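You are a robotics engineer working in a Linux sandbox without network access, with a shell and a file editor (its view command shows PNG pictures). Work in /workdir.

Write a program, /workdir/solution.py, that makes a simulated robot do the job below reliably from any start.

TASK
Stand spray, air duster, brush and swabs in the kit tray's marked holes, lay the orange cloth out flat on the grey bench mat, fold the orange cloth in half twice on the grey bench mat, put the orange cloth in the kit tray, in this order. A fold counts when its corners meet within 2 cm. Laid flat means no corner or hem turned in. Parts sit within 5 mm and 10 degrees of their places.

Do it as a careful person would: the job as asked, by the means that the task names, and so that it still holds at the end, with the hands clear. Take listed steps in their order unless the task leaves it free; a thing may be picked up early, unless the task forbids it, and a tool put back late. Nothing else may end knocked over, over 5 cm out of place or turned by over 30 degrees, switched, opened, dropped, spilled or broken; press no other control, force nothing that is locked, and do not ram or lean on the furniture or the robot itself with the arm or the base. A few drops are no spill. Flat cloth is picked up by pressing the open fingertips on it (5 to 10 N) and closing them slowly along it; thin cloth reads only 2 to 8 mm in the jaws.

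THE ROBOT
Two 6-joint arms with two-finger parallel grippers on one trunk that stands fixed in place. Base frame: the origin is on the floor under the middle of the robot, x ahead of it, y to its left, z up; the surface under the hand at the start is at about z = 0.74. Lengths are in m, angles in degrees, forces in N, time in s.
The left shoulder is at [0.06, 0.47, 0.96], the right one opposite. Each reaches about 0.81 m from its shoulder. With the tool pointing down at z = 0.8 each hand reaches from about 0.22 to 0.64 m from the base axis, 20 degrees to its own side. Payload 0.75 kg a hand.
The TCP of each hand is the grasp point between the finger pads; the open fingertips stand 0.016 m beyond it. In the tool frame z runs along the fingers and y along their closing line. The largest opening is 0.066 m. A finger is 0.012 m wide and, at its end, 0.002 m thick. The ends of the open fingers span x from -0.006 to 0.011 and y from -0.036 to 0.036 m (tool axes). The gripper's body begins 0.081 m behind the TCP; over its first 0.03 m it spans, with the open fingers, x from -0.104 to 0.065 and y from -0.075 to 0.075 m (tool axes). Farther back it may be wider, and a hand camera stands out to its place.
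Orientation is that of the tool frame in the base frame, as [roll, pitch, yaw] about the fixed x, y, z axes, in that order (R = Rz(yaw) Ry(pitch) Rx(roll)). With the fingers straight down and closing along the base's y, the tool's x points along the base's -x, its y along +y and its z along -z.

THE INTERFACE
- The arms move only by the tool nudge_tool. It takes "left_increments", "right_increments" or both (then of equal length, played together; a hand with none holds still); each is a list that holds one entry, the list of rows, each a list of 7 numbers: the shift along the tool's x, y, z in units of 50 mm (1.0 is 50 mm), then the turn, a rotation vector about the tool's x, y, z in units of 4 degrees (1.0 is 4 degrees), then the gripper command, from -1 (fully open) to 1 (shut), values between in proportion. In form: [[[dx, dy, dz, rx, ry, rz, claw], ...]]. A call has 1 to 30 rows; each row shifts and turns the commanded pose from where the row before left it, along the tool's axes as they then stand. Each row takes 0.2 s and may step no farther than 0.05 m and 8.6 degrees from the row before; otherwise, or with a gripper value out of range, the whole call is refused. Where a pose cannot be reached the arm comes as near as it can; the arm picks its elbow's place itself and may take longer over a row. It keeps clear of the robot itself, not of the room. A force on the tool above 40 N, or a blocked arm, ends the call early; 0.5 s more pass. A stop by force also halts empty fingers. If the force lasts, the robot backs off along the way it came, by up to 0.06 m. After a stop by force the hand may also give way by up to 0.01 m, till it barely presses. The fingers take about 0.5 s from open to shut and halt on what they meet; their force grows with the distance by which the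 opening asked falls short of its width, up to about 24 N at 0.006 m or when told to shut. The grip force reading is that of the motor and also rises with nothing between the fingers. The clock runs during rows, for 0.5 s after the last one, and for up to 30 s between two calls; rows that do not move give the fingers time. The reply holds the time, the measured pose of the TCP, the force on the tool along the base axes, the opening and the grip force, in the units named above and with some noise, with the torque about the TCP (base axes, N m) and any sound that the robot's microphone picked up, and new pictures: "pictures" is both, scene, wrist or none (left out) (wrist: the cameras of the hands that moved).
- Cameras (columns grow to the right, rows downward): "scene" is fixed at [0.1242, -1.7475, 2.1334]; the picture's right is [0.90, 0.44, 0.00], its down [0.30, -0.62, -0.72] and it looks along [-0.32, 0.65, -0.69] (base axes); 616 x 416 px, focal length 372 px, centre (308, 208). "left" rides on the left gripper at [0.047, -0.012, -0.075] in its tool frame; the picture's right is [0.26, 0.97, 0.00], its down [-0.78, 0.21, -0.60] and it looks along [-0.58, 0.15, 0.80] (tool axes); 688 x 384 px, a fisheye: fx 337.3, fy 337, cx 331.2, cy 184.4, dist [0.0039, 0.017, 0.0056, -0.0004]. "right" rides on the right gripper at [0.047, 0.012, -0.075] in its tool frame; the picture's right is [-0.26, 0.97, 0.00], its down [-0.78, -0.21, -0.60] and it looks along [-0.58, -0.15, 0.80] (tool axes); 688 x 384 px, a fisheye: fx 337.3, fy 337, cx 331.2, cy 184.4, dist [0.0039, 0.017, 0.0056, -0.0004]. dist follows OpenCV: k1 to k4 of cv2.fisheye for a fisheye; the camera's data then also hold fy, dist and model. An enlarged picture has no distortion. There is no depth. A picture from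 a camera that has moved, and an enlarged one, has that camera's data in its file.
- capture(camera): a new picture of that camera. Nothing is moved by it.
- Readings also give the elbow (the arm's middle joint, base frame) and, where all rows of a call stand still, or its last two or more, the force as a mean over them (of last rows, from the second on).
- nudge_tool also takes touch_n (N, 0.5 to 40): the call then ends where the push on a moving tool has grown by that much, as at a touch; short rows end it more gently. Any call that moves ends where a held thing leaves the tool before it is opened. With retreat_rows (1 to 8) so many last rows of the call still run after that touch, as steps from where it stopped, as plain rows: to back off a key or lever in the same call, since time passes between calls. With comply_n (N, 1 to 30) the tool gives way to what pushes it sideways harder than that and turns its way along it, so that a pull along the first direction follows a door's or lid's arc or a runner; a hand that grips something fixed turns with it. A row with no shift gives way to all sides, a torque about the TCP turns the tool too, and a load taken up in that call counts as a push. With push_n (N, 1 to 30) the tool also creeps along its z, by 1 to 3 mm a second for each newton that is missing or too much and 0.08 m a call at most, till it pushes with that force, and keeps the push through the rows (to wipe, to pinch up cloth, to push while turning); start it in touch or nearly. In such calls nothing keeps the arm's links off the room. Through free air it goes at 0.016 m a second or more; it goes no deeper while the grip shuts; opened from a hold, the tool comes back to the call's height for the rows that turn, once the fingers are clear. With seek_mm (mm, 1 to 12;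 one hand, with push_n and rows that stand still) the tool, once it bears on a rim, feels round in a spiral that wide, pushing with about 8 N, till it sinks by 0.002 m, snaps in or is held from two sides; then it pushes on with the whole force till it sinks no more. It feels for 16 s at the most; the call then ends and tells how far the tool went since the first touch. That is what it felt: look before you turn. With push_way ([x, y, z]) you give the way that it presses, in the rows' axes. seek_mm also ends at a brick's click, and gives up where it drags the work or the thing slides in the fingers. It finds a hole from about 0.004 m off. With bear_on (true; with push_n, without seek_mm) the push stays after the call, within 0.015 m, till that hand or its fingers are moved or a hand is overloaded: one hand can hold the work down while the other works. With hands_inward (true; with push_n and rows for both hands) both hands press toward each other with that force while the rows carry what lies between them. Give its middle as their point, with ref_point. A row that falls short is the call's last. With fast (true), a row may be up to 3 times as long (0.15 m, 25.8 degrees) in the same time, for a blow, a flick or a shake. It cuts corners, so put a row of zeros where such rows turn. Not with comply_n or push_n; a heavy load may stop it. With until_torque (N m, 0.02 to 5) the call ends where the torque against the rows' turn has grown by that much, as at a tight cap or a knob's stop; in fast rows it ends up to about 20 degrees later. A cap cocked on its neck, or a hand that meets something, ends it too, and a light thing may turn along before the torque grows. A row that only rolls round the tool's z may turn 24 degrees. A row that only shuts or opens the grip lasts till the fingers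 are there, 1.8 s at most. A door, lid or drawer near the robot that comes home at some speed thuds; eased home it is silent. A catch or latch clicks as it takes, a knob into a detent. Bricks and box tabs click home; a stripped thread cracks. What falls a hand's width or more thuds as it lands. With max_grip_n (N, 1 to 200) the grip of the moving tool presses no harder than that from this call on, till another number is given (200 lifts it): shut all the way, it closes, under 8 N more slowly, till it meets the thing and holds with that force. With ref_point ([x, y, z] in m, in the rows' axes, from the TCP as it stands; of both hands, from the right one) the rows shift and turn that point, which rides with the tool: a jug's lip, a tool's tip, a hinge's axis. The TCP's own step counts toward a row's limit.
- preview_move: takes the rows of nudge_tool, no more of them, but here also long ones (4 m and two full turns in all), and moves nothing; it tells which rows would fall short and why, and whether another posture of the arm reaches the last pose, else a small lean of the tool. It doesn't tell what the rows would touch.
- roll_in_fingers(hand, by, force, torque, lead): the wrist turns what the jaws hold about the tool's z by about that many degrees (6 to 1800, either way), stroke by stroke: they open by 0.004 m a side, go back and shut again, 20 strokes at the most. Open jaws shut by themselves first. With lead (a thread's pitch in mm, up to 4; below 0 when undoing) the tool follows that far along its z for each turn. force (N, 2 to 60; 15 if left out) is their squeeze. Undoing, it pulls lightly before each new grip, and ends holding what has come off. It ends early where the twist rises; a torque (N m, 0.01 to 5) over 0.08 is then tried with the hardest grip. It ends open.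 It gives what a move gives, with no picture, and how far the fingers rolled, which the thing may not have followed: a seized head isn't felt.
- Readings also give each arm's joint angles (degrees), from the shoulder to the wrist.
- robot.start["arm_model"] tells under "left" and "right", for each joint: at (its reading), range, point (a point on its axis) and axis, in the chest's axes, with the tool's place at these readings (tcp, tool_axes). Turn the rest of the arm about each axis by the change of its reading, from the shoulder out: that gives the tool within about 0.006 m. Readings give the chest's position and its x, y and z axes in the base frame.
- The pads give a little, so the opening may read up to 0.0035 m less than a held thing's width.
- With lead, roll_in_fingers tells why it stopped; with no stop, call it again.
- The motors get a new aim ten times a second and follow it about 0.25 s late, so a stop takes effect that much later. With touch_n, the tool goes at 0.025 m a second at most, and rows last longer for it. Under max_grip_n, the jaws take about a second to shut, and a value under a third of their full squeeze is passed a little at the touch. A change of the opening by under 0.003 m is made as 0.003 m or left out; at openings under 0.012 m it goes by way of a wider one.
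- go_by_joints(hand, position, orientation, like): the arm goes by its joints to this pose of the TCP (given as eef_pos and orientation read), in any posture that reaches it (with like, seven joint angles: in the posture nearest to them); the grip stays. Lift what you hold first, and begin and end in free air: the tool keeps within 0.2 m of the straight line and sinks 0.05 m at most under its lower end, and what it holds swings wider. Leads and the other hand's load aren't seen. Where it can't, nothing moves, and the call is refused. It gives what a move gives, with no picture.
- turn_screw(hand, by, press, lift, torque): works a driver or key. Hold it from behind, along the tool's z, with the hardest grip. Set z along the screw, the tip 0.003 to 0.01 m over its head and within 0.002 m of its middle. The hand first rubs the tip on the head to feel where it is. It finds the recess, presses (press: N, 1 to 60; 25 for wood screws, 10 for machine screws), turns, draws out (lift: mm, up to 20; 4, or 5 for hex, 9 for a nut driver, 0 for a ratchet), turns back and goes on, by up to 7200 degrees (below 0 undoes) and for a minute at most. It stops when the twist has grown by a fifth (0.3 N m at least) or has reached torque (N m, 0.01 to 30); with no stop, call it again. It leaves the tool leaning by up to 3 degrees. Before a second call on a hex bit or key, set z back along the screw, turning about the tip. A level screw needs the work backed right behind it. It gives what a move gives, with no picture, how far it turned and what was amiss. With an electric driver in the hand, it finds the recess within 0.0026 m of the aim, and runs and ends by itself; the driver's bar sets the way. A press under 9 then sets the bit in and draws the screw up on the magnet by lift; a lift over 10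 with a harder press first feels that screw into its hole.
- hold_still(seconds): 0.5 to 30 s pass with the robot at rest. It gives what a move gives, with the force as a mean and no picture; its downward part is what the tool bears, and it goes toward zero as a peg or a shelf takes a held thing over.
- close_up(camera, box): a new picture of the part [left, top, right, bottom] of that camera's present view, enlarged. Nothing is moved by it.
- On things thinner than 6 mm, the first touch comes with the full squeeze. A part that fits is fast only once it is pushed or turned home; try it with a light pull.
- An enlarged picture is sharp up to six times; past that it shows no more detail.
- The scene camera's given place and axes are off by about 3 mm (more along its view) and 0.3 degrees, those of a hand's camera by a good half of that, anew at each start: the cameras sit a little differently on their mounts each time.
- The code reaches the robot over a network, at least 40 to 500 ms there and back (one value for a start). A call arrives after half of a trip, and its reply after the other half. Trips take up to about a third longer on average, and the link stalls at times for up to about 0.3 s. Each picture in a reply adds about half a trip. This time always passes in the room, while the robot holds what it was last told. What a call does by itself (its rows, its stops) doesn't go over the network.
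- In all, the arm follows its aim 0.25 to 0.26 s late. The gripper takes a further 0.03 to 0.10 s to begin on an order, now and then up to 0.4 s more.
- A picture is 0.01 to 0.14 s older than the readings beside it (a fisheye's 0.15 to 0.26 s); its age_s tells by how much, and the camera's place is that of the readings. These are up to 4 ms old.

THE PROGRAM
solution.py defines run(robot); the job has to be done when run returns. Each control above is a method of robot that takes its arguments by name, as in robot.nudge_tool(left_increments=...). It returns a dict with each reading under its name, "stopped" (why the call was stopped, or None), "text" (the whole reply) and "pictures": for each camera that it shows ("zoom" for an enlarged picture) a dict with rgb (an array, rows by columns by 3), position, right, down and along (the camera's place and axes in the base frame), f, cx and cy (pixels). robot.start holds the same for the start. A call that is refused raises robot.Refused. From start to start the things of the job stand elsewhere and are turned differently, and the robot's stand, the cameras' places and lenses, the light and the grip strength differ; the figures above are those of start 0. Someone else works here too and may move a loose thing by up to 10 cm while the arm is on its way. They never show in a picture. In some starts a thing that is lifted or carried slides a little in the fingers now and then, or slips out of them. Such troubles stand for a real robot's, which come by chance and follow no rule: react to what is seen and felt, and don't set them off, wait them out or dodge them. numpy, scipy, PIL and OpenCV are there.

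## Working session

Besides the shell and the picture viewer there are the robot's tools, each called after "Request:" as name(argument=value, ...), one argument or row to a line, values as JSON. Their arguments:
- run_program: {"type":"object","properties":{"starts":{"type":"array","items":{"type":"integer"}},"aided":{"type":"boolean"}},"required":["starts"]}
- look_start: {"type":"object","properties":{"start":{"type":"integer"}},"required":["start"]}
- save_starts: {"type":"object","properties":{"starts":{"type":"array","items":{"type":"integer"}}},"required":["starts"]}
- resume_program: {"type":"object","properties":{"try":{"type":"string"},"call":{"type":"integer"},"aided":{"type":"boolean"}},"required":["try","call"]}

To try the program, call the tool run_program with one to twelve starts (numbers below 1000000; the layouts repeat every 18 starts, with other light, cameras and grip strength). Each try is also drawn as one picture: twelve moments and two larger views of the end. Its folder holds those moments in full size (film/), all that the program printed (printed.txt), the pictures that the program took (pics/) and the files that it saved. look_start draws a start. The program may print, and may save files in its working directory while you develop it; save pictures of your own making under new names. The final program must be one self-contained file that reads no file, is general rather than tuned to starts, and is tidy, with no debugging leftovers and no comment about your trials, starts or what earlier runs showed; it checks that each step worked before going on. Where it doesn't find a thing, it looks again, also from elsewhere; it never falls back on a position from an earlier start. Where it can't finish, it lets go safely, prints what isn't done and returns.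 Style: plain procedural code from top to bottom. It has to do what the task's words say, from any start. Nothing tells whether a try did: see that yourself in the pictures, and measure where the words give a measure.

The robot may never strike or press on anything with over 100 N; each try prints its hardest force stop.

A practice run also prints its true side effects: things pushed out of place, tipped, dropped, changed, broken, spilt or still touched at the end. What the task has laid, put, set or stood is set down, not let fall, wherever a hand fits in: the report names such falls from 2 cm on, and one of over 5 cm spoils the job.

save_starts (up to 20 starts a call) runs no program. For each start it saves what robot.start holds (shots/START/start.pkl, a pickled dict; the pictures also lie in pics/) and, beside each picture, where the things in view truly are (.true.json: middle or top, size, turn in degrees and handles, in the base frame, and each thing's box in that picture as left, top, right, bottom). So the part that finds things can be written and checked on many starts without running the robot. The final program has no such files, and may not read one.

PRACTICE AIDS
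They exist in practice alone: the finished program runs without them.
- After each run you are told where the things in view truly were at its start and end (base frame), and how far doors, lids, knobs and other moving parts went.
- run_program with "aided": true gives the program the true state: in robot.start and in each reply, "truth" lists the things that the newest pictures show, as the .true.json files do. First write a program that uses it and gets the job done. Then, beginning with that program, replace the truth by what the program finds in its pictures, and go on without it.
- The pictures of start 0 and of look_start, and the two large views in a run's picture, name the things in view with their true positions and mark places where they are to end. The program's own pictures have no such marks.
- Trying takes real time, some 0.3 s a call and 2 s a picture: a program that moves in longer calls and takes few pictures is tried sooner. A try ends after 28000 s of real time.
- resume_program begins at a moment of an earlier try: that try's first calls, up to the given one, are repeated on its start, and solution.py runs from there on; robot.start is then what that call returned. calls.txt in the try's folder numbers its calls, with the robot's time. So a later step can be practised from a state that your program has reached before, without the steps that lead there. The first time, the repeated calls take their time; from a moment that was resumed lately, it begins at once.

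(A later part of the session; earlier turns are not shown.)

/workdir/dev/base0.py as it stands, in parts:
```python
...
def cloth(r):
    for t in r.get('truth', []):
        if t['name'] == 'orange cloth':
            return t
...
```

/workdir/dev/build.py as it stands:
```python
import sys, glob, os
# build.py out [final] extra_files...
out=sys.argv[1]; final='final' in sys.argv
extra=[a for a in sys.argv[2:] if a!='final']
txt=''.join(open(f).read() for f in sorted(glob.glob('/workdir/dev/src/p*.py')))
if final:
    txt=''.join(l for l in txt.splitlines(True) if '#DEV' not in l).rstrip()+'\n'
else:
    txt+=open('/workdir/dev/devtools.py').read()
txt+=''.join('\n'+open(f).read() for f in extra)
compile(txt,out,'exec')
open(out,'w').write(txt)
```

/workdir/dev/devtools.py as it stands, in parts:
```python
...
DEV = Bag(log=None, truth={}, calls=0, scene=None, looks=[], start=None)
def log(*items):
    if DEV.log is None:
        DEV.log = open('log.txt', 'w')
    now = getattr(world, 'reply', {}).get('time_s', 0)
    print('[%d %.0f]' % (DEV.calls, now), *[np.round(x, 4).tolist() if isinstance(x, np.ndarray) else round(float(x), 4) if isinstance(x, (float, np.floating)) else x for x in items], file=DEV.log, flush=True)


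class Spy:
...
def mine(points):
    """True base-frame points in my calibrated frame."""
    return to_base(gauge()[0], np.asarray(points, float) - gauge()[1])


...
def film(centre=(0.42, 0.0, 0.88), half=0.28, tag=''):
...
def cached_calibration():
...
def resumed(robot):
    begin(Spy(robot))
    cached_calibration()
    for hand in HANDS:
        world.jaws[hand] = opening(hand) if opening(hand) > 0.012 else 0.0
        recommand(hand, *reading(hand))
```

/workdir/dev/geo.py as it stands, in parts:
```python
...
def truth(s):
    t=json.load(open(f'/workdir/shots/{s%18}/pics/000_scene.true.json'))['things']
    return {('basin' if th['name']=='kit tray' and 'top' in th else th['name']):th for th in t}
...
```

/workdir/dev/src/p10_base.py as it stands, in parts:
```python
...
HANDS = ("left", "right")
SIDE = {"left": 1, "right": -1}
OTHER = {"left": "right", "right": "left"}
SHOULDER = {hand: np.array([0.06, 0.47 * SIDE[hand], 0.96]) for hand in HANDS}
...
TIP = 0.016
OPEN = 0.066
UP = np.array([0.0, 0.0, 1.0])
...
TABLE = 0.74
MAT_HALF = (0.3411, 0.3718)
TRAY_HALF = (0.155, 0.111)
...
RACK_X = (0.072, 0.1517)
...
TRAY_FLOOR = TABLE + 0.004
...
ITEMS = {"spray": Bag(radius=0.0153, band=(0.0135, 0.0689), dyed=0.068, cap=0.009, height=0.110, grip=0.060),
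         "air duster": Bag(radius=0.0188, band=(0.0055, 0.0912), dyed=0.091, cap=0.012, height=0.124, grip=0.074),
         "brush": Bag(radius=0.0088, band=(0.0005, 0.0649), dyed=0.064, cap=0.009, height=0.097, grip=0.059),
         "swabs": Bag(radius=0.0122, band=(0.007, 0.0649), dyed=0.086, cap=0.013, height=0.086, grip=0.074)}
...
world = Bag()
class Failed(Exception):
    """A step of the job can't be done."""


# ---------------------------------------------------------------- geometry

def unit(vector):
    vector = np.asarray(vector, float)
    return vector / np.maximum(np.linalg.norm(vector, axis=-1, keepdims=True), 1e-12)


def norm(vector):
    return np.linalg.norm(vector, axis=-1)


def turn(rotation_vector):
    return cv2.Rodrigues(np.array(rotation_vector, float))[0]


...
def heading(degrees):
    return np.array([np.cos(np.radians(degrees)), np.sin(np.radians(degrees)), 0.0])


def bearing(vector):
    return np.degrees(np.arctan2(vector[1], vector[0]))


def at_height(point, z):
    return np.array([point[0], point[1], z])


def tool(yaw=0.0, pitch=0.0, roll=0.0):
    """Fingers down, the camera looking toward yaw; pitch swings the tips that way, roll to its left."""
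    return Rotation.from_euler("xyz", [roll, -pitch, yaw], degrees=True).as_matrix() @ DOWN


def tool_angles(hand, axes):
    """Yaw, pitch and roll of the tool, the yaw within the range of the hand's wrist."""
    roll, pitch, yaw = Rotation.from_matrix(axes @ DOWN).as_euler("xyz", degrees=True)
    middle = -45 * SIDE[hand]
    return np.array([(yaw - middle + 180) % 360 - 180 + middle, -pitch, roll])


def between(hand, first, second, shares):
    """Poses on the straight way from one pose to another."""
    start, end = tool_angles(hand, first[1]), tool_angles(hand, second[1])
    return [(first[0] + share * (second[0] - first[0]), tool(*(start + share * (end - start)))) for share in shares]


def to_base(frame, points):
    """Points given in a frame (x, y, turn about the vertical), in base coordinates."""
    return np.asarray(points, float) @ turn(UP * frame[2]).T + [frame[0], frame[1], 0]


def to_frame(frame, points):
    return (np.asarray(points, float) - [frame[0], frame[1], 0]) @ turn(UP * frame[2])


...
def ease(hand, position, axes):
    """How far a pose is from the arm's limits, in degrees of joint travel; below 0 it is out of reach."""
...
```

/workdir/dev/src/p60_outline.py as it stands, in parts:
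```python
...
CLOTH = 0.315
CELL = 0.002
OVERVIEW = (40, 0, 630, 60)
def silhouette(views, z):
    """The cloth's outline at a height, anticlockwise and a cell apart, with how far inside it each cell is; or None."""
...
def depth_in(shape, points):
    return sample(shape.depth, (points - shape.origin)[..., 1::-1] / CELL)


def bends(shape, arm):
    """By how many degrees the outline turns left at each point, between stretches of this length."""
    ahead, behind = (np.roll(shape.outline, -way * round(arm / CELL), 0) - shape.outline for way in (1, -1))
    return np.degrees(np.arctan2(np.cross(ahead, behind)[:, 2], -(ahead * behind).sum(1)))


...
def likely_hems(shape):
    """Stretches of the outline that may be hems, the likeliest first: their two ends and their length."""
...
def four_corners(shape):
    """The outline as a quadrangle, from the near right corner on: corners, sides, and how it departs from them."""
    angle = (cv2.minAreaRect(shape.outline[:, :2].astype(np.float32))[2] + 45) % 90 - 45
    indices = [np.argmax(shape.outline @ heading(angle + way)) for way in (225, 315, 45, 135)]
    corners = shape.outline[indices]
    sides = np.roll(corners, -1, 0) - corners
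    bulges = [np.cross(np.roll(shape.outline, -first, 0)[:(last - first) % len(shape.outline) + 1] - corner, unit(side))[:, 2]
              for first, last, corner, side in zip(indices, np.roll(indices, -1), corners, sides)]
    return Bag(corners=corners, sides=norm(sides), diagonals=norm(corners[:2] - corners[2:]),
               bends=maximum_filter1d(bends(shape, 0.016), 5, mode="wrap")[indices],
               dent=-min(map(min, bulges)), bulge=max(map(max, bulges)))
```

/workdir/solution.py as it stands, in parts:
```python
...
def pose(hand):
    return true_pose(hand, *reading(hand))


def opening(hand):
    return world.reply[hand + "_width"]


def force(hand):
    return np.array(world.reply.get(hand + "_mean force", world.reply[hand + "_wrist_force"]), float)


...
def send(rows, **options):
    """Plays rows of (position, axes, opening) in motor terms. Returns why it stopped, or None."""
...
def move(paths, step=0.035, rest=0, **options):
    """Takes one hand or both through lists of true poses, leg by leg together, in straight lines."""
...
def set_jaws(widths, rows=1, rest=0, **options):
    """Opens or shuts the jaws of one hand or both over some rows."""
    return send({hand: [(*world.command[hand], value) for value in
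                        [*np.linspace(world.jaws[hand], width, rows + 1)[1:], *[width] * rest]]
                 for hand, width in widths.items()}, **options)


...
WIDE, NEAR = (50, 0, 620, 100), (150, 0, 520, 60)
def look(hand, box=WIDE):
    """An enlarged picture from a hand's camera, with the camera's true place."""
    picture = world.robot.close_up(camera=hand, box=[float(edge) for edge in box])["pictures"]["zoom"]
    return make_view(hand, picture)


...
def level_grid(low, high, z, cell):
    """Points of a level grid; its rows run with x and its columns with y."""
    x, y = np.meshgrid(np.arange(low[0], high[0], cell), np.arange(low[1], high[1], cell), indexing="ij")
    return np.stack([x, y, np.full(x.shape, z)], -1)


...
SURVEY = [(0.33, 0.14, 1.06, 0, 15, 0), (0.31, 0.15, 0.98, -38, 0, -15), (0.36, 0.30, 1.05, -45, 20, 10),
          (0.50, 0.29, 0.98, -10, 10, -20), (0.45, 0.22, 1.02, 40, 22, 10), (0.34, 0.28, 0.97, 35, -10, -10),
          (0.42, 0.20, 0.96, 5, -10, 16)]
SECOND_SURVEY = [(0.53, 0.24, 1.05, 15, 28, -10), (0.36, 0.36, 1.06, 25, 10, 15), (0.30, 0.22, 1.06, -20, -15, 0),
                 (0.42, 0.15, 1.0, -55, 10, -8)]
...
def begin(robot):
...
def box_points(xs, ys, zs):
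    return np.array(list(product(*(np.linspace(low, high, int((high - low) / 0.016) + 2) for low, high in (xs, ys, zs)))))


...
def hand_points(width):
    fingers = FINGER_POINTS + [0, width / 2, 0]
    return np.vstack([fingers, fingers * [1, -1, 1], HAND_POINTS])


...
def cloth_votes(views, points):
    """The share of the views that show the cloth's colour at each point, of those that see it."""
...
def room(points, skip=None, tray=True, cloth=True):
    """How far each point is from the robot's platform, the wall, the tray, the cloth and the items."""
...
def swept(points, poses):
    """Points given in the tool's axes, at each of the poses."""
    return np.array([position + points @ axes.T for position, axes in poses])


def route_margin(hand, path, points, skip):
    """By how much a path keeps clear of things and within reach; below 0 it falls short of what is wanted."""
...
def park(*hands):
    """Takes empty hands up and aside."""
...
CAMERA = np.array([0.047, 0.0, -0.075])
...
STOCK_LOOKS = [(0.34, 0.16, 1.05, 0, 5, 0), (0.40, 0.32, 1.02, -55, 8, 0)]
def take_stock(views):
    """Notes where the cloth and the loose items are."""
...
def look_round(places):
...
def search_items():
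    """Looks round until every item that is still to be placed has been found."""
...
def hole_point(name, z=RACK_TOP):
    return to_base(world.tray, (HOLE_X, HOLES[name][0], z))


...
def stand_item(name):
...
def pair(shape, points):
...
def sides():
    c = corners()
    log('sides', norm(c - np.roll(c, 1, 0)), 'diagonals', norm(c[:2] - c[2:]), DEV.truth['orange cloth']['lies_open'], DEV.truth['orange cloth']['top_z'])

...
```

```bash
cd /workdir && cat > dev/src/p65_pinch.py <<'EOF'
# ---------------------------------------------------------------- handling cloth
# Here a hand's place is that of its fingertips, with the tool's axes.

FINGERTIP = np.array([0.0035, 0, TIP])
WRIST_POINTS = box_points((-0.03, 0.03), (-0.03, 0.03), (-0.23, -0.11))[::3]
ABOVE_ALL = 0.90
PINCH = 0.045


def tip(hand):
    position, axes = pose(hand)
    return position + axes @ FINGERTIP


def tip_pose(point, axes):
    return np.asarray(point, float) - axes @ FINGERTIP, axes


def leaning(hand, point, axes):
    """The pose with the fingertips at a point and the tool leant toward the shoulder no more than reach asks."""
    hinge = np.cross(unit(at_height(point - SHOULDER[hand], 0)), UP)
    options = []
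    for lean in np.radians(sorted(range(-30, 76, 2), key=lambda angle: abs(angle - 0.1))):
        goal = tip_pose(point, turn(hinge * lean) @ axes)
        options.append((ease(hand, *goal), goal))
        if options[-1][0] > 2:
            break
    return max(options, key=lambda option: option[0])[1]


def glide(paths, step=0.035, rest=0):
    """Takes the fingertips of one hand or both through lists of places, leaning the tools as reach asks."""
    last = {hand: (tip(hand), pose(hand)[1]) for hand in paths}
    poses = {hand: [] for hand in paths}
    for goals in zip(*paths.values()):
        goals = {hand: (np.asarray(point, float), axes) for hand, (point, axes) in zip(paths, goals)}
        count = 1 + int(max(max(norm(point - last[hand][0]) / (1.9 * step),
                                norm(tool_angles(hand, axes) - tool_angles(hand, last[hand][1])) / 14)
                            for hand, (point, axes) in goals.items()))
        for hand, goal in goals.items():
            poses[hand] += [leaning(hand, *each) for each in between(hand, last[hand], goal, np.arange(1, count + 1) / count)]
        last = goals
    for _ in range(4):
        stopped = move(poses, step, rest)
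        if not stopped:
            return
        # Cloth that shifts in the jaws ends a call, though it may well be held still.
        if "left the tool" not in stopped:
            break
        done = np.argmin(sum(norm([position - pose(hand)[0] for position, _ in path]) for hand, path in poses.items()))
        poses = {hand: path[done:] for hand, path in poses.items()}
    raise Missed(stopped)


def hands_gap(left, right):
    clouds = [swept(np.vstack([hand_points(0.03)[::2], WRIST_POINTS]), [each])[0] for each in (left, right)]
    return norm(clouds[0][:, None] - clouds[1]).min()


def watching(hand, centre, distance):
    """A place from which the hand's camera has a point in the middle of what the fingers leave free."""
    hinge = np.cross(unit(at_height(centre - SHOULDER[hand], 0) - [0.1, 0, 0]), UP)
    for lean in range(14, 50, 2):
        axes = turn(hinge * np.radians(lean)) @ tool(-10 * SIDE[hand])
        position = centre - axes @ (CAMERA + [0.03, 0, distance])
        if ease(hand, position, axes) > 3:
            break
    return position + axes @ FINGERTIP, axes


def watch(centre, distance, hands=HANDS):
    """Pictures of a place on the bench from above."""
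    paths = {}
    for hand in hands:
        world.jaws[hand] = OPEN
        paths[hand] = [(at_height(tip(hand), max(tip(hand)[2], ABOVE_ALL)), pose(hand)[1]),
                       watching(hand, at_height(centre, TABLE) + [0, 0.03 * SIDE[hand], 0], distance)]
    glide(paths, 0.045, rest=2)
    return [look(hand, OVERVIEW) for hand in hands]


def see_cloth(centre, layers=1, distance=0.47):
    """The cloth's silhouette; where it isn't wholly in view, the hands look from elsewhere too."""
    views = []
    for places in (STOCK_LOOKS, SURVEY[1:5], SECOND_SURVEY):
        DEV.tag = "layers%d" % layers  #DEV
        views += watch(centre, distance)
        DEV.tag = ""  #DEV
        shape = silhouette(views, TABLE + 0.004 * layers)
        if shape is None:
            views += look_round(places)
            shape = silhouette(views, TABLE + 0.004 * layers)
        if shape is not None:
            report(shape)  #DEV
            if shape.whole or places is SECOND_SURVEY:
                return shape
            centre, distance = shape.middle, 0.5
    raise Failed("the orange cloth was not found")


def bear_down(hands, newtons):
    """Lowers the fingertips until they press with about this force."""
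    for _ in range(12):
        rows = {}
        for hand in hands:
            short = newtons - force(hand)[2]
            if short > 0.2 * newtons:
                position, axes = world.command[hand]
                way = UP + 0.5 * unit(at_height(position - SHOULDER[hand], 0)) * (short > 2.5 and force(hand)[2] > 2.5)
                rows[hand] = [(position - way * min(0.004, short * 0.0006), axes, world.jaws[hand])]
        if not rows:
            return
        send(rows)


def hover(goals, z):
    """Brings the fingertips to just over their places, from straight above."""
    paths = {}
    for hand, (point, axes) in goals.items():
        level = max(tip(hand)[2], z + 0.02) if norm((tip(hand) - point)[:2]) < 0.07 else ABOVE_ALL
        paths[hand] = [(at_height(tip(hand), max(tip(hand)[2], level)), pose(hand)[1]),
                       (at_height(point, min(level, ABOVE_ALL)), axes), (at_height(point, min(level, z + 0.05)), axes)]
    glide(paths, 0.04)
    poses = {hand: tip_pose(at_height(point, z), axes) for hand, (point, axes) in goals.items()}
    stopped = move({hand: [(position + 0.008 * UP, axes)] for hand, (position, axes) in poses.items()}, 0.02)
    if stopped or move({hand: [(position + (position - pose(hand)[0]) * [1, 1, 0], axes)]
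                        for hand, (position, axes) in poses.items()}, 0.02):
        raise Missed("the way down to the cloth is blocked")


def shut(hands, push, drift=np.zeros(3)):
    """Shuts the jaws slowly while they press on the cloth; the tool drifts by this much for each metre that they close."""
    for _ in range(4):
        bear_down(hands, push)
        width = max(opening(hand) for hand in hands)
        widths = [*np.arange(width - 0.005, 0.011, -0.005), 0.0]
        if not send({hand: [(world.command[hand][0] + drift * max(width - max(each, 0.012), 0), world.command[hand][1], each)
                            for each in widths] for hand in hands}):
            return


def holds_cloth(hand):
    return 0.0012 < opening(hand) < 0.03


def pinch(goals, width=PINCH, push=9, layers=1):
    """Pinches up the cloth at the given places and lifts it a little."""
    for more in range(3):
        for hand in goals:
            world.jaws[hand] = min(width + 0.007 * more, OPEN)
        hover(goals, TABLE + 0.006 * layers)
        bear_down(goals, push + 2 * more)
        log("down", [(hand, (tip(hand) - at_height(goals[hand][0], TABLE)) * 1000, force(hand)[2]) for hand in goals])  #DEV
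        shut(goals, push + 2 * more)
        glide({hand: [(tip(hand) + 0.025 * UP, axes)] for hand, (_, axes) in goals.items()}, 0.012)
        log("pinched", [opening(hand) for hand in goals])  #DEV
        goals = {hand: goal for hand, goal in goals.items() if not holds_cloth(hand)}
        if not goals:
            return
    raise Missed("the cloth could not be pinched")


def unpinch(hands, width=0.035):
    """Opens the jaws gently and lifts them off the cloth."""
    for hand in hands:
        world.jaws[hand] = max(opening(hand), 0.008)
    set_jaws({hand: width for hand in hands}, rows=round(width / 0.007))
    glide({hand: [(tip(hand) + 0.06 * UP, pose(hand)[1])] for hand in hands}, 0.015)


def drop_cloth():
    """Lowers whatever cloth is still held as far as there is room, and lets go of it."""
    for hand in HANDS:
        if world.jaws[hand] == 0:
            for drop in np.arange(tip(hand)[2] - TABLE - 0.03, 0, -0.02):
                goal = leaning(hand, tip(hand) - drop * UP, pose(hand)[1])
                if ease(hand, *goal) > 0 and route_margin(hand, [pose(hand), goal], hand_points(OPEN), None) > -0.01:
                    move({hand: [goal]}, 0.02)
                    break
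    set_jaws({hand: max(world.jaws[hand], PINCH) for hand in HANDS}, rows=3)


def pinches(hand, shape, point):
    """Ways to pinch the cloth close to a point of its outline, the best first; at a corner, across it."""
    near = level_grid(point[:2] - 0.05, point[:2] + 0.05, TABLE, CELL).reshape(-1, 3)
    inward = unit(near[(depth_in(shape, near) > 0) & (norm(near - point) < 0.05)].mean(0) - point)
    found = []
    for yaw in np.arange(-165, 166, 15) - 45 * SIDE[hand]:
        half = heading(yaw + 90) * PINCH / 2
        fits = near[np.minimum(depth_in(shape, near + half), depth_in(shape, near - half)) > 0.009]
        if not len(fits):
            continue
        centre = fits[np.argmin(norm(fits - point))]
        for pitch in (0, 10, -10, 20, -20, 30, 40):
            goal = tip_pose(centre, tool(yaw, pitch))
            if (min(ease(hand, *goal), ease(hand, goal[0] + 0.02 * UP, goal[1])) > 3
                    and room(swept(hand_points(PINCH + 0.01), [goal])).min() > 0.012):
                cost = (norm(centre - point) + 0.03 * (heading(yaw + 90) @ inward) ** 2 + 0.0001 * abs(pitch - 5)
                        + 0.00008 * max(0, abs(yaw + 45 * SIDE[hand]) - 60))
                found.append(Bag(cost=cost, point=centre, yaw=yaw, axes=goal[1], tips=(centre + half, centre - half)))
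                break
    return sorted(found, key=lambda each: each.cost)


def carry_cloth(frame, way, holds, step=0.03, rest=0):
    """Takes both hands along a frame's x, one to each side. A row of the way: x, z, half their span, and pitch."""
    glide({hand: [(to_base(frame, (x, SIDE[hand] * half, z)),
                   turn(UP * frame[2]) @ turn((0, -np.radians(pitch), 0)) @ holds[hand])
                  for x, z, half, pitch in way] for hand in HANDS}, step, rest)
    log("carried", [opening(hand) for hand in HANDS], truth_now())  #DEV


EOF
cat > dev/src/p70_cloth.py <<'EOF'
# ---------------------------------------------------------------- laying the cloth out

def tray_side():
    """The y of the tray's left side."""
    return to_base(world.tray, box_points(*((-half, half) for half in TRAY_HALF), (0, 0)))[:, 1].max()


def work_centre():
    return np.array([0.43, max(0.0, tray_side() + 0.21), TABLE])


def plan_lift(shape, hem):
    """The best pinches for both hands at the ends of a stretch of the outline, or None."""
    plans = []
    for ends in (hem.ends, hem.ends[::-1]):
        if abs(90 - bearing(ends[0] - ends[1]) % 360) > 120 and bearing(ends[0] - ends[1]) % 360 < 330:
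            continue
        ways = [pinches(hand, shape, end)[:8] for hand, end in zip(HANDS, ends)]
        for grips in sorted(product(*ways), key=lambda pair: pair[0].cost + pair[1].cost):
            across = grips[0].point - grips[1].point
            swing = (270 - bearing(across)) % 360 - 180
            if (all(abs(grip.yaw + swing + 45 * SIDE[hand]) < 135 for hand, grip in zip(HANDS, grips))
                    and hands_gap(*(tip_pose(grip.point, grip.axes) for grip in grips)) > 0.03):
                outward = np.cross(across, UP) @ (shape.middle - grips[0].point) < 0
                span = min(norm(first - second) for first in grips[0].tips for second in grips[1].tips)
                plans.append(Bag(grips=dict(zip(HANDS, grips)), swing=swing, outward=outward,
                                 half=(span + hem.length - norm(ends[0] - ends[1])) / 2 + 0.005,
                                 loss=0.5 * (grips[0].cost + grips[1].cost) + 0.0001 * abs(swing) + 0.012 * outward))
                break
    return min(plans, key=lambda plan: plan.loss, default=None)


def smooth_off(ahead):
    """Lets go by opening the jaws on the cloth while they move outward, which strokes out what they pinched."""
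    move({hand: [tip_pose(at_height(tip(hand), TABLE + 0.006), pose(hand)[1])] for hand in HANDS}, 0.012)
    bear_down(HANDS, 4)
    rows = {}
    for hand in HANDS:
        position, axes = world.command[hand]
        shift = sum(way * (0.025 * abs(axes[:, 1] @ way) + 0.008) for way in (ahead, heading(90 * SIDE[hand])))
        rows[hand] = [(position + shift * (row + 1) / 8, axes, width) for row, width in enumerate(np.linspace(0.006, 0.05, 8))]
    send(rows)
    glide({hand: [(tip(hand) + 0.06 * UP, pose(hand)[1])] for hand in HANDS}, 0.02)


def lift_and_lay(plan):
    """Hangs the cloth from both hands and draws it out over the mat, with the held hem leading."""
    pinch({hand: (grip.point, grip.axes) for hand, grip in plan.grips.items()})
    glide({hand: [(at_height(grip.point, ABOVE_ALL), grip.axes)] for hand, grip in plan.grips.items()}, 0.03)
    holds = {hand: tool(grip.yaw + plan.swing) for hand, grip in plan.grips.items()}
    frame, half = (0.0, work_centre()[1], 0.0), plan.half
    aside = frame[1] - half - SHOULDER["right"][1]
    if plan.outward:
        far = min(0.58, SHOULDER["right"][0] + np.sqrt(0.68 ** 2 - aside ** 2))
        hang = [(0.40, 0.99, half - 0.01, 0), (0.25, 1.05, half, 0)]
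        lay = [(0.29, 1.02, half, 0), (0.34, 0.97, half, 0), (far - 0.1, 0.82, half, 0), (far, 0.757, half, 0)]
    else:
        far = min(0.66, SHOULDER["right"][0] + np.sqrt(0.715 ** 2 - aside ** 2))
        hang = [(0.45, 1.0, half - 0.01, 0), (far, 1.05, half, 30)]
        lay = [(far - 0.06, 1.015, half, 25), (0.43, 0.84, half, 10), (0.36, 0.775, half, 0), (0.315, 0.757, half, 0)]
    carry_cloth(frame, hang, holds, rest=2)
    film((0.48, frame[1], 0.9), tag="hang")  #DEV
    carry_cloth(frame, lay, holds)
    smooth_off(heading(0 if plan.outward else 180))
    return to_base(frame, [(lay[-1][0], side * half, TABLE) for side in (1, -1)])


def fetch(shape):
    """Draws the cloth toward the middle of the free mat with one hand."""
    shift = work_centre() - shape.middle
    for point in sorted(shape.outline[::12], key=lambda point: -point @ shift):
        end = np.clip(point + shift, (0.3, work_centre()[1] - 0.12, 0), (0.58, work_centre()[1] + 0.2, 1))
        for hand in sorted(HANDS, key=lambda hand: norm(end - SHOULDER[hand])):
            for grip in pinches(hand, shape, point)[:1] if norm((end - SHOULDER[hand])[:2]) < 0.68 else ():
                log("fetch", hand, grip.point, end)  #DEV
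                park(OTHER[hand])
                pinch({hand: (grip.point, grip.axes)})
                high = ABOVE_ALL if room(np.linspace(grip.point, end, 12) + 0.04 * UP).min() < 0.06 else TABLE + 0.04
                glide({hand: [(at_height(grip.point, high), grip.axes), (at_height(end, high), grip.axes),
                              (at_height(end, TABLE + 0.018), grip.axes)]}, 0.025)
                unpinch([hand])
                return
    raise Failed("no hand can get at the orange cloth")


def on_mat(shape):
    return (abs(to_frame(world.mat, shape.outline)[:, :2]) < MAT_HALF).all() and room(shape.outline + 0.01 * UP).min() > 0


def lies_flat(shape, slack):
    """Whether the cloth lies square to the robot as a full square, with no corner or hem turned in."""
    form = four_corners(shape)
    return (on_mat(shape) and norm(shape.middle - work_centre()) < 0.07 and abs(form.turned) < 20
            and shape.cover > 0.95 - 2 * slack and form.bends.min() > 68 - 500 * slack and form.dent < 0.012 + slack
            and form.sides.min() > CLOTH - 0.013 - slack and form.diagonals.min() > np.sqrt(2) * CLOTH - 0.014 - slack)


def lay_out(shape):
    """Lifts the cloth by its likeliest hem and lays it anew until it is flat. Returns its silhouette."""
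    tried, fetched = np.empty((0, 2, 3)), False
    for attempt in range(14):
        if lies_flat(shape, 0.002 * np.clip(attempt - 3, 0, 4)):
            return shape
        hems = likely_hems(shape)
        # A stretch that was held last time, or missed, without the cloth coming open is less likely a hem.
        for hem in hems:
            hem.score -= 0.08 * (norm(tried[:, :, None] - hem.ends).min(1).max(1) < 0.07).sum() * (shape.cover < 0.85)
        hems = sorted(hems, key=lambda hem: -hem.score)[:5]
        plans = []
        for hem in hems:
            if not plans or hem.score - 0.03 > max(plans, key=lambda option: option[0])[0]:
                plans += [(hem.score - plan.loss, plan, hem) for plan in [plan_lift(shape, hem)] if plan]
        value, plan, hem = max(plans, key=lambda option: option[0], default=(-1, None, None))
        log("hems", [(round(each.score, 3), each.ends[:, :2].round(3).tolist()) for each in hems[:3]], value, plan and (hem.ends[:, :2], plan.swing, plan.outward, plan.half, [(g.point, g.yaw) for g in plan.grips.values()]))  #DEV
        fetched = plan is None or (not fetched and value < hems[0].score - 0.09 and norm(shape.middle - work_centre()) > 0.04)
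        try:
            if fetched:
                fetch(shape)
            else:
                tried = np.vstack([tried, [hem.ends]])
                tried = lift_and_lay(plan)[None]
        except Missed as trouble:
            log("MISSED", trouble)  #DEV
            drop_cloth()
        shape = see_cloth(work_centre())
    raise Failed("the orange cloth could not be laid out flat")


# ---------------------------------------------------------------- folding
# Each fold is made by pinching both ends of its line, so that the halves hang side by side, and
# drawing them out over the mat. The half that ends on top tends to come out longer.

def on_outline(shape, point, way):
    """Where the outline crosses the line that goes from inside through a point."""
    line = point + np.arange(-0.03, 0.03, 0.0005)[:, None] * way
    return line[max(np.count_nonzero(depth_in(shape, line) > CELL / 2) - 1, 0)]


def fold_first(shape):
    """Folds the flat cloth into a strip that lies along x, its open side to the left. Returns its silhouette."""
    corners = four_corners(shape).corners
    middles = {"right": corners[:2].mean(0), "left": corners[2:].mean(0)}
    across = unit(middles["left"] - middles["right"])
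    along = np.cross(across, UP)
    points = {hand: on_outline(shape, middles[hand], across * SIDE[hand]) - 0.018 * SIDE[hand] * across - 0.003 * along
              for hand in HANDS}
    here = (*(points["left"] + points["right"])[:2] / 2, np.radians(bearing(along)))
    holds, half = {hand: tool(-90 * SIDE[hand], 8) for hand in HANDS}, CLOTH / 2 - 0.011
    pinch({hand: (points[hand], turn(UP * here[2]) @ holds[hand]) for hand in HANDS}, 0.05)
    carry_cloth(here, [(0, 0.84, half, 0), (0, 0.91, half, 0)], holds, 0.025)
    there = (0.42, max(0.08, tray_side() + 0.215), -np.pi / 2)
    carry_cloth((0.43, there[1], -np.pi / 4), [(-0.02, 0.915, half, 0)], holds)
    carry_cloth(there, [(-0.1, 0.91, half, 0)], holds, rest=3)
    carry_cloth(there, [(-0.065, 0.875, half, 0), (0.04, 0.785, half, 0), (0.085, 0.76, half, 0)], holds, 0.025)
    unpinch(HANDS)
    return see_cloth(there, 2)


def folded_once(shape):
    form = four_corners(shape)
    return (on_mat(shape) and abs(form.sides[::2] - CLOTH).max() < 0.014 and abs(form.sides[1::2] - 0.154).max() < 0.011
            and max(form.dent, form.bulge) < 0.014 and form.bends.min() > 60)


def bare_lower_hem(point, outward, axes):
    """Draws the upper layer back from a point of the strip's open side, as a pinch takes only what it touches.

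    Returns the point of the lower hem that is bare then, or None if both layers came along and are held.
    """
    pinch({"left": (point - 0.016 * outward, axes)}, 0.04, 7, layers=2)
    glide({"left": [(at_height(point - 0.046 * outward, TABLE + 0.034), axes)]}, 0.012, rest=2)
    DEV.tag = "peeled"  #DEV
    line = at_height(point, TABLE + 0.004) + np.arange(0.012, -0.028, -0.001)[:, None] * outward
    bare = line[cloth_votes([look("left", NEAR)], line)[0] > 0.5]
    log("bare", len(bare) and (bare[0] - point) @ outward, truth_now())  #DEV
    DEV.tag = ""  #DEV
    if not len(bare):
        glide({"left": [(at_height(point - 0.016 * outward, TABLE + 0.03), axes)]}, 0.012)
        return None
    glide({"left": [(at_height(bare[0] - 0.046 * outward, TABLE + 0.018), axes)]}, 0.012)
    unpinch(["left"], 0.03)
    return at_height(bare[0], TABLE)


def fold_second(shape):
    """Folds the strip into a square with its closed corner at the near right. Returns its silhouette."""
    corners = four_corners(shape).corners
    along = unit(corners[1:3].sum(0) - corners[::3].sum(0))
    across = np.cross(UP, along)
    closed = on_outline(shape, corners[:2].mean(0), -across) + 0.007 * along
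    opened = on_outline(shape, corners[2:].mean(0), across) + 0.004 * along
    holds = {hand: tool(-90 * SIDE[hand], 29) for hand in HANDS}
    axes = {hand: turn(UP * np.radians(bearing(along))) @ holds[hand] for hand in HANDS}
    bare = bare_lower_hem(opened, across, axes["left"])
    points = {"right": closed + 0.013 * across, "left": opened - 0.016 * across if bare is None else bare - 0.01 * across}
    pinch({hand: (points[hand], axes[hand]) for hand in (["right"] if bare is None else HANDS)}, 0.05, layers=2)
    here = (*(points["left"] + points["right"])[:2] / 2, np.radians(bearing(along)))
    half = norm(points["left"] - points["right"]) / 2 + 0.004
    carry_cloth(here, [(0, 0.84, half, 0), (0, 0.92, half, 0)], holds, 0.025)
    there = (0.42, max(0.04, tray_side() + 0.2), 0.0)
    carry_cloth(there, [(0.085, 0.92, half, 0)], holds, rest=3)
    film((0.48, there[1], 0.85), 0.15, tag="hang2")  #DEV
    carry_cloth(there, [(0.05, 0.885, half, 0), (-0.055, 0.795, half, 15), (-0.11, 0.772, half, 20)], holds, 0.025)
    unpinch(HANDS)
    return see_cloth((0.38, there[1]), 3, 0.34)


def folded_twice(shape):
    form = four_corners(shape)
    return (0.135 < form.sides.min() and form.sides.max() < 0.172 and form.diagonals.max() < 0.232
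            and max(form.dent, form.bulge) < 0.016)


# ---------------------------------------------------------------- putting the cloth in the tray

# The way of the cloth's closed corner in the tray's frame: over the left wall, then across the basin.
INTO_TRAY = [(-0.075, 0.16, 0.815), (-0.08, 0.10, 0.825), (-0.07, 0.03, 0.82), (-0.025, -0.04, 0.795), (0.025, -0.072, 0.765)]


def in_tray(shape):
    local = to_frame(world.tray, shape.outline)
    return (local[:, :2] > -np.add(TRAY_HALF, 0.004)).all() and (local[:, :2] < (RACK_X[0] + 0.012, TRAY_HALF[1] + 0.004)).all()


def draw_into_tray(shape, ahead):
    """Takes the folded cloth by the closed corner, which points ahead, and draws it low over the tray's wall.

    It stays flat that way, so its layers keep their places. Returns its silhouette.
    """
    hand = "right"
    corner = max(four_corners(shape).corners, key=lambda point: point @ ahead)
    ahead = unit(corner - shape.middle)
    park("left")
    world.jaws[hand] = 0.054
    hover({hand: (corner - 0.025 * ahead, tool(bearing(ahead) % 360 - 270, 0, 8))}, TABLE + 0.02)
    shut([hand], 7, -0.3 * ahead)
    log("swept", opening(hand), (tip(hand) - corner) * 1000, truth_now())  #DEV
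    way = [point for point in to_base(world.tray, INTO_TRAY) if point[1] < tip(hand)[1] - 0.02]
    way.insert(0, at_height(tip(hand) + 0.03 * unit(way[0] - tip(hand)), tip(hand)[2] + 0.035))
    path, tail = [], tip(hand) - 0.17 * ahead
    for first, second in zip([tip(hand)] + way, way):
        for point in np.linspace(first, second, 20):
            ahead = unit(at_height(point - tail, 0))
            tail = point - 0.17 * ahead
        path.append((second, tool(bearing(ahead) % 360 - 270, np.interp(to_frame(world.tray, second)[0], (-0.07, 0.025), (0, 14)))))
    glide({hand: path}, 0.02)
    log("drawn", opening(hand), truth_now())  #DEV
    unpinch([hand], 0.04)
    views = watch(to_base(world.tray, (-0.04, 0.06, 0)), 0.4, [hand])
    film((world.tray[0] - 0.03, world.tray[1], 0.78), 0.15, "end")  #DEV
    shape = silhouette(views, TABLE + 0.016)
    report(shape)  #DEV
    return shape


EOF
cat > dev/src/p80_run.py <<'EOF'
# ---------------------------------------------------------------- the job

def fold_cloth():
    """Lays the cloth out and folds it twice, beginning anew where a fold isn't true. Returns its silhouette."""
    shape = see_cloth(work_centre())
    for _ in range(4):
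        shape = lay_out(shape)
        log("FLAT")  #DEV
        try:
            shape = fold_first(shape)
            if folded_once(shape):
                log("FOLDED1")  #DEV
                shape = fold_second(shape)
                if on_mat(shape) and folded_twice(shape):
                    log("FOLDED2")  #DEV
                    return shape
        except Missed as trouble:
            log("MISSED", trouble)  #DEV
            drop_cloth()
            shape = see_cloth(work_centre())
    raise Failed("the orange cloth could not be folded")


def do_cloth():
    world.heap = []
    shape = draw_into_tray(fold_cloth(), heading(225))
    log("END", shape is not None and in_tray(shape), shape is not None and folded_twice(shape))  #DEV


EOF
python3 - <<'EOF'
p='/workdir/dev/src/p10_base.py'; s=open(p).read()
s=s.replace('''    """A step of the job can't be done."""
''','''    """A step of the job can't be done."""


class Missed(Failed):
    """One go at a step came to nothing; after a new look it can be tried again."""
''')
open(p,'w').write(s)
p='/workdir/dev/src/p60_outline.py'; s=open(p).read()
s=s.replace("return Bag(corners=corners, sides","return Bag(corners=corners, turned=angle, sides")
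open(p,'w').write(s)
p='/workdir/dev/devtools.py'; s=open(p).read()
s+='''

def truth_now():
    t = DEV.truth.get('orange cloth')
    return (np.round(mine(t['own_corners']) * 1000).astype(int).tolist(), t['lies_open'], t['top_z']) if t else None


def report(shape):
    if shape is None: return log('REPORT none')
    q = four_corners(shape); t = DEV.truth.get('orange cloth'); mm = lambda v: np.round(np.asarray(v) * 1000).astype(int).tolist()
    log('SEEN cover %.2f' % shape.cover, 'mid', mm(shape.middle[:2]), 'sides', mm(q.sides), 'diag', mm(q.diagonals), 'bends', q.bends.round().astype(int), 'dent', mm(q.dent), 'bulge', mm(q.bulge), 'turn %.0f' % q.turned, '' if shape.whole else 'PART')
    if t:
        c = mine(t['own_corners'])
        log('  TRUE', t['lies_open'], 'top', t['top_z'], 'sides', mm(norm((c - np.roll(c, -1, 0))[:, :2])), 'diag', mm(norm((c[:2] - c[2:])[:, :2])), mm(c))


def stock():
    world.filled = set(ITEMS)
    world.places = {name: (hole_point(name, TRAY_FLOOR), UP) for name in ITEMS}
'''
open(p,'w').write(s)
EOF
cat > dev/r_cloth.py <<'EOF'
def run(robot):
    resumed(robot)
    stock()
    try:
        do_cloth()
    except Failed as e:
        print('FAILED', e); log('FAILED', e)
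EOF
cat > dev/r_all.py <<'EOF'
def run(robot):
    begin(Spy(robot))
    views = cached_calibration()
    try:
        take_stock(views) if views else search_items()
        for name in ITEMS:
            stand_item(name)
        park(*HANDS)
        log('ITEMS DONE')
        do_cloth()
    except Failed as e:
        print('FAILED', e); log('FAILED', e)
EOF
python3 dev/build.py solution.py dev/r_cloth.py && echo ok
```

```text
ok
```

```bash
cd /workdir; ls; ls dev dev/src; wc -l dev/src/*
```

```text
dev
pics
runs
shots
solution.py
start0
dev:
an1.py
an10.py
an11.py
an12.py
an13.py
an14.py
an15.py
an16.py
an17.py
an18.py
an19.py
an2.py
an20.py
an21.py
an22.py
an3.py
an4.py
an5.py
an6.py
an7.py
an8.py
an9.py
ba.pkl
ba2.pkl
base0.py
build.py
cache
devtools.py
e1.py
e10.py
e11.py
e12.py
e13.py
e14.py
e15.py
e16.py
e17.py
e2.py
e3.py
e4.py
e5.py
e6.py
e7.py
e8.py
e9.py
edges.py
ex.py
ex2.py
fit6.pkl
geo.py
lg.py
lib.py
looks.py
m.png
m2.png
mont.py
off.py
r_all.py
r_cloth.py
scenes0.png
scenes1.png
shp.py
src
t_cal.py
wr0.png
x0.pkl
x15.pkl
x6.pkl

dev/src:
p10_base.py
p20_move.py
p30_look.py
p35_survey.py
p40_things.py
p45_room.py
p50_items.py
p60_outline.py
p65_pinch.py
p70_cloth.py
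p80_run.py
  189 dev/src/p10_base.py
  118 dev/src/p20_move.py
  350 dev/src/p30_look.py
   34 dev/src/p35_survey.py
  166 dev/src/p40_things.py
  137 dev/src/p45_room.py
  351 dev/src/p50_items.py
   73 dev/src/p60_outline.py
  212 dev/src/p65_pinch.py
  255 dev/src/p70_cloth.py
   29 dev/src/p80_run.py
 1914 total
```

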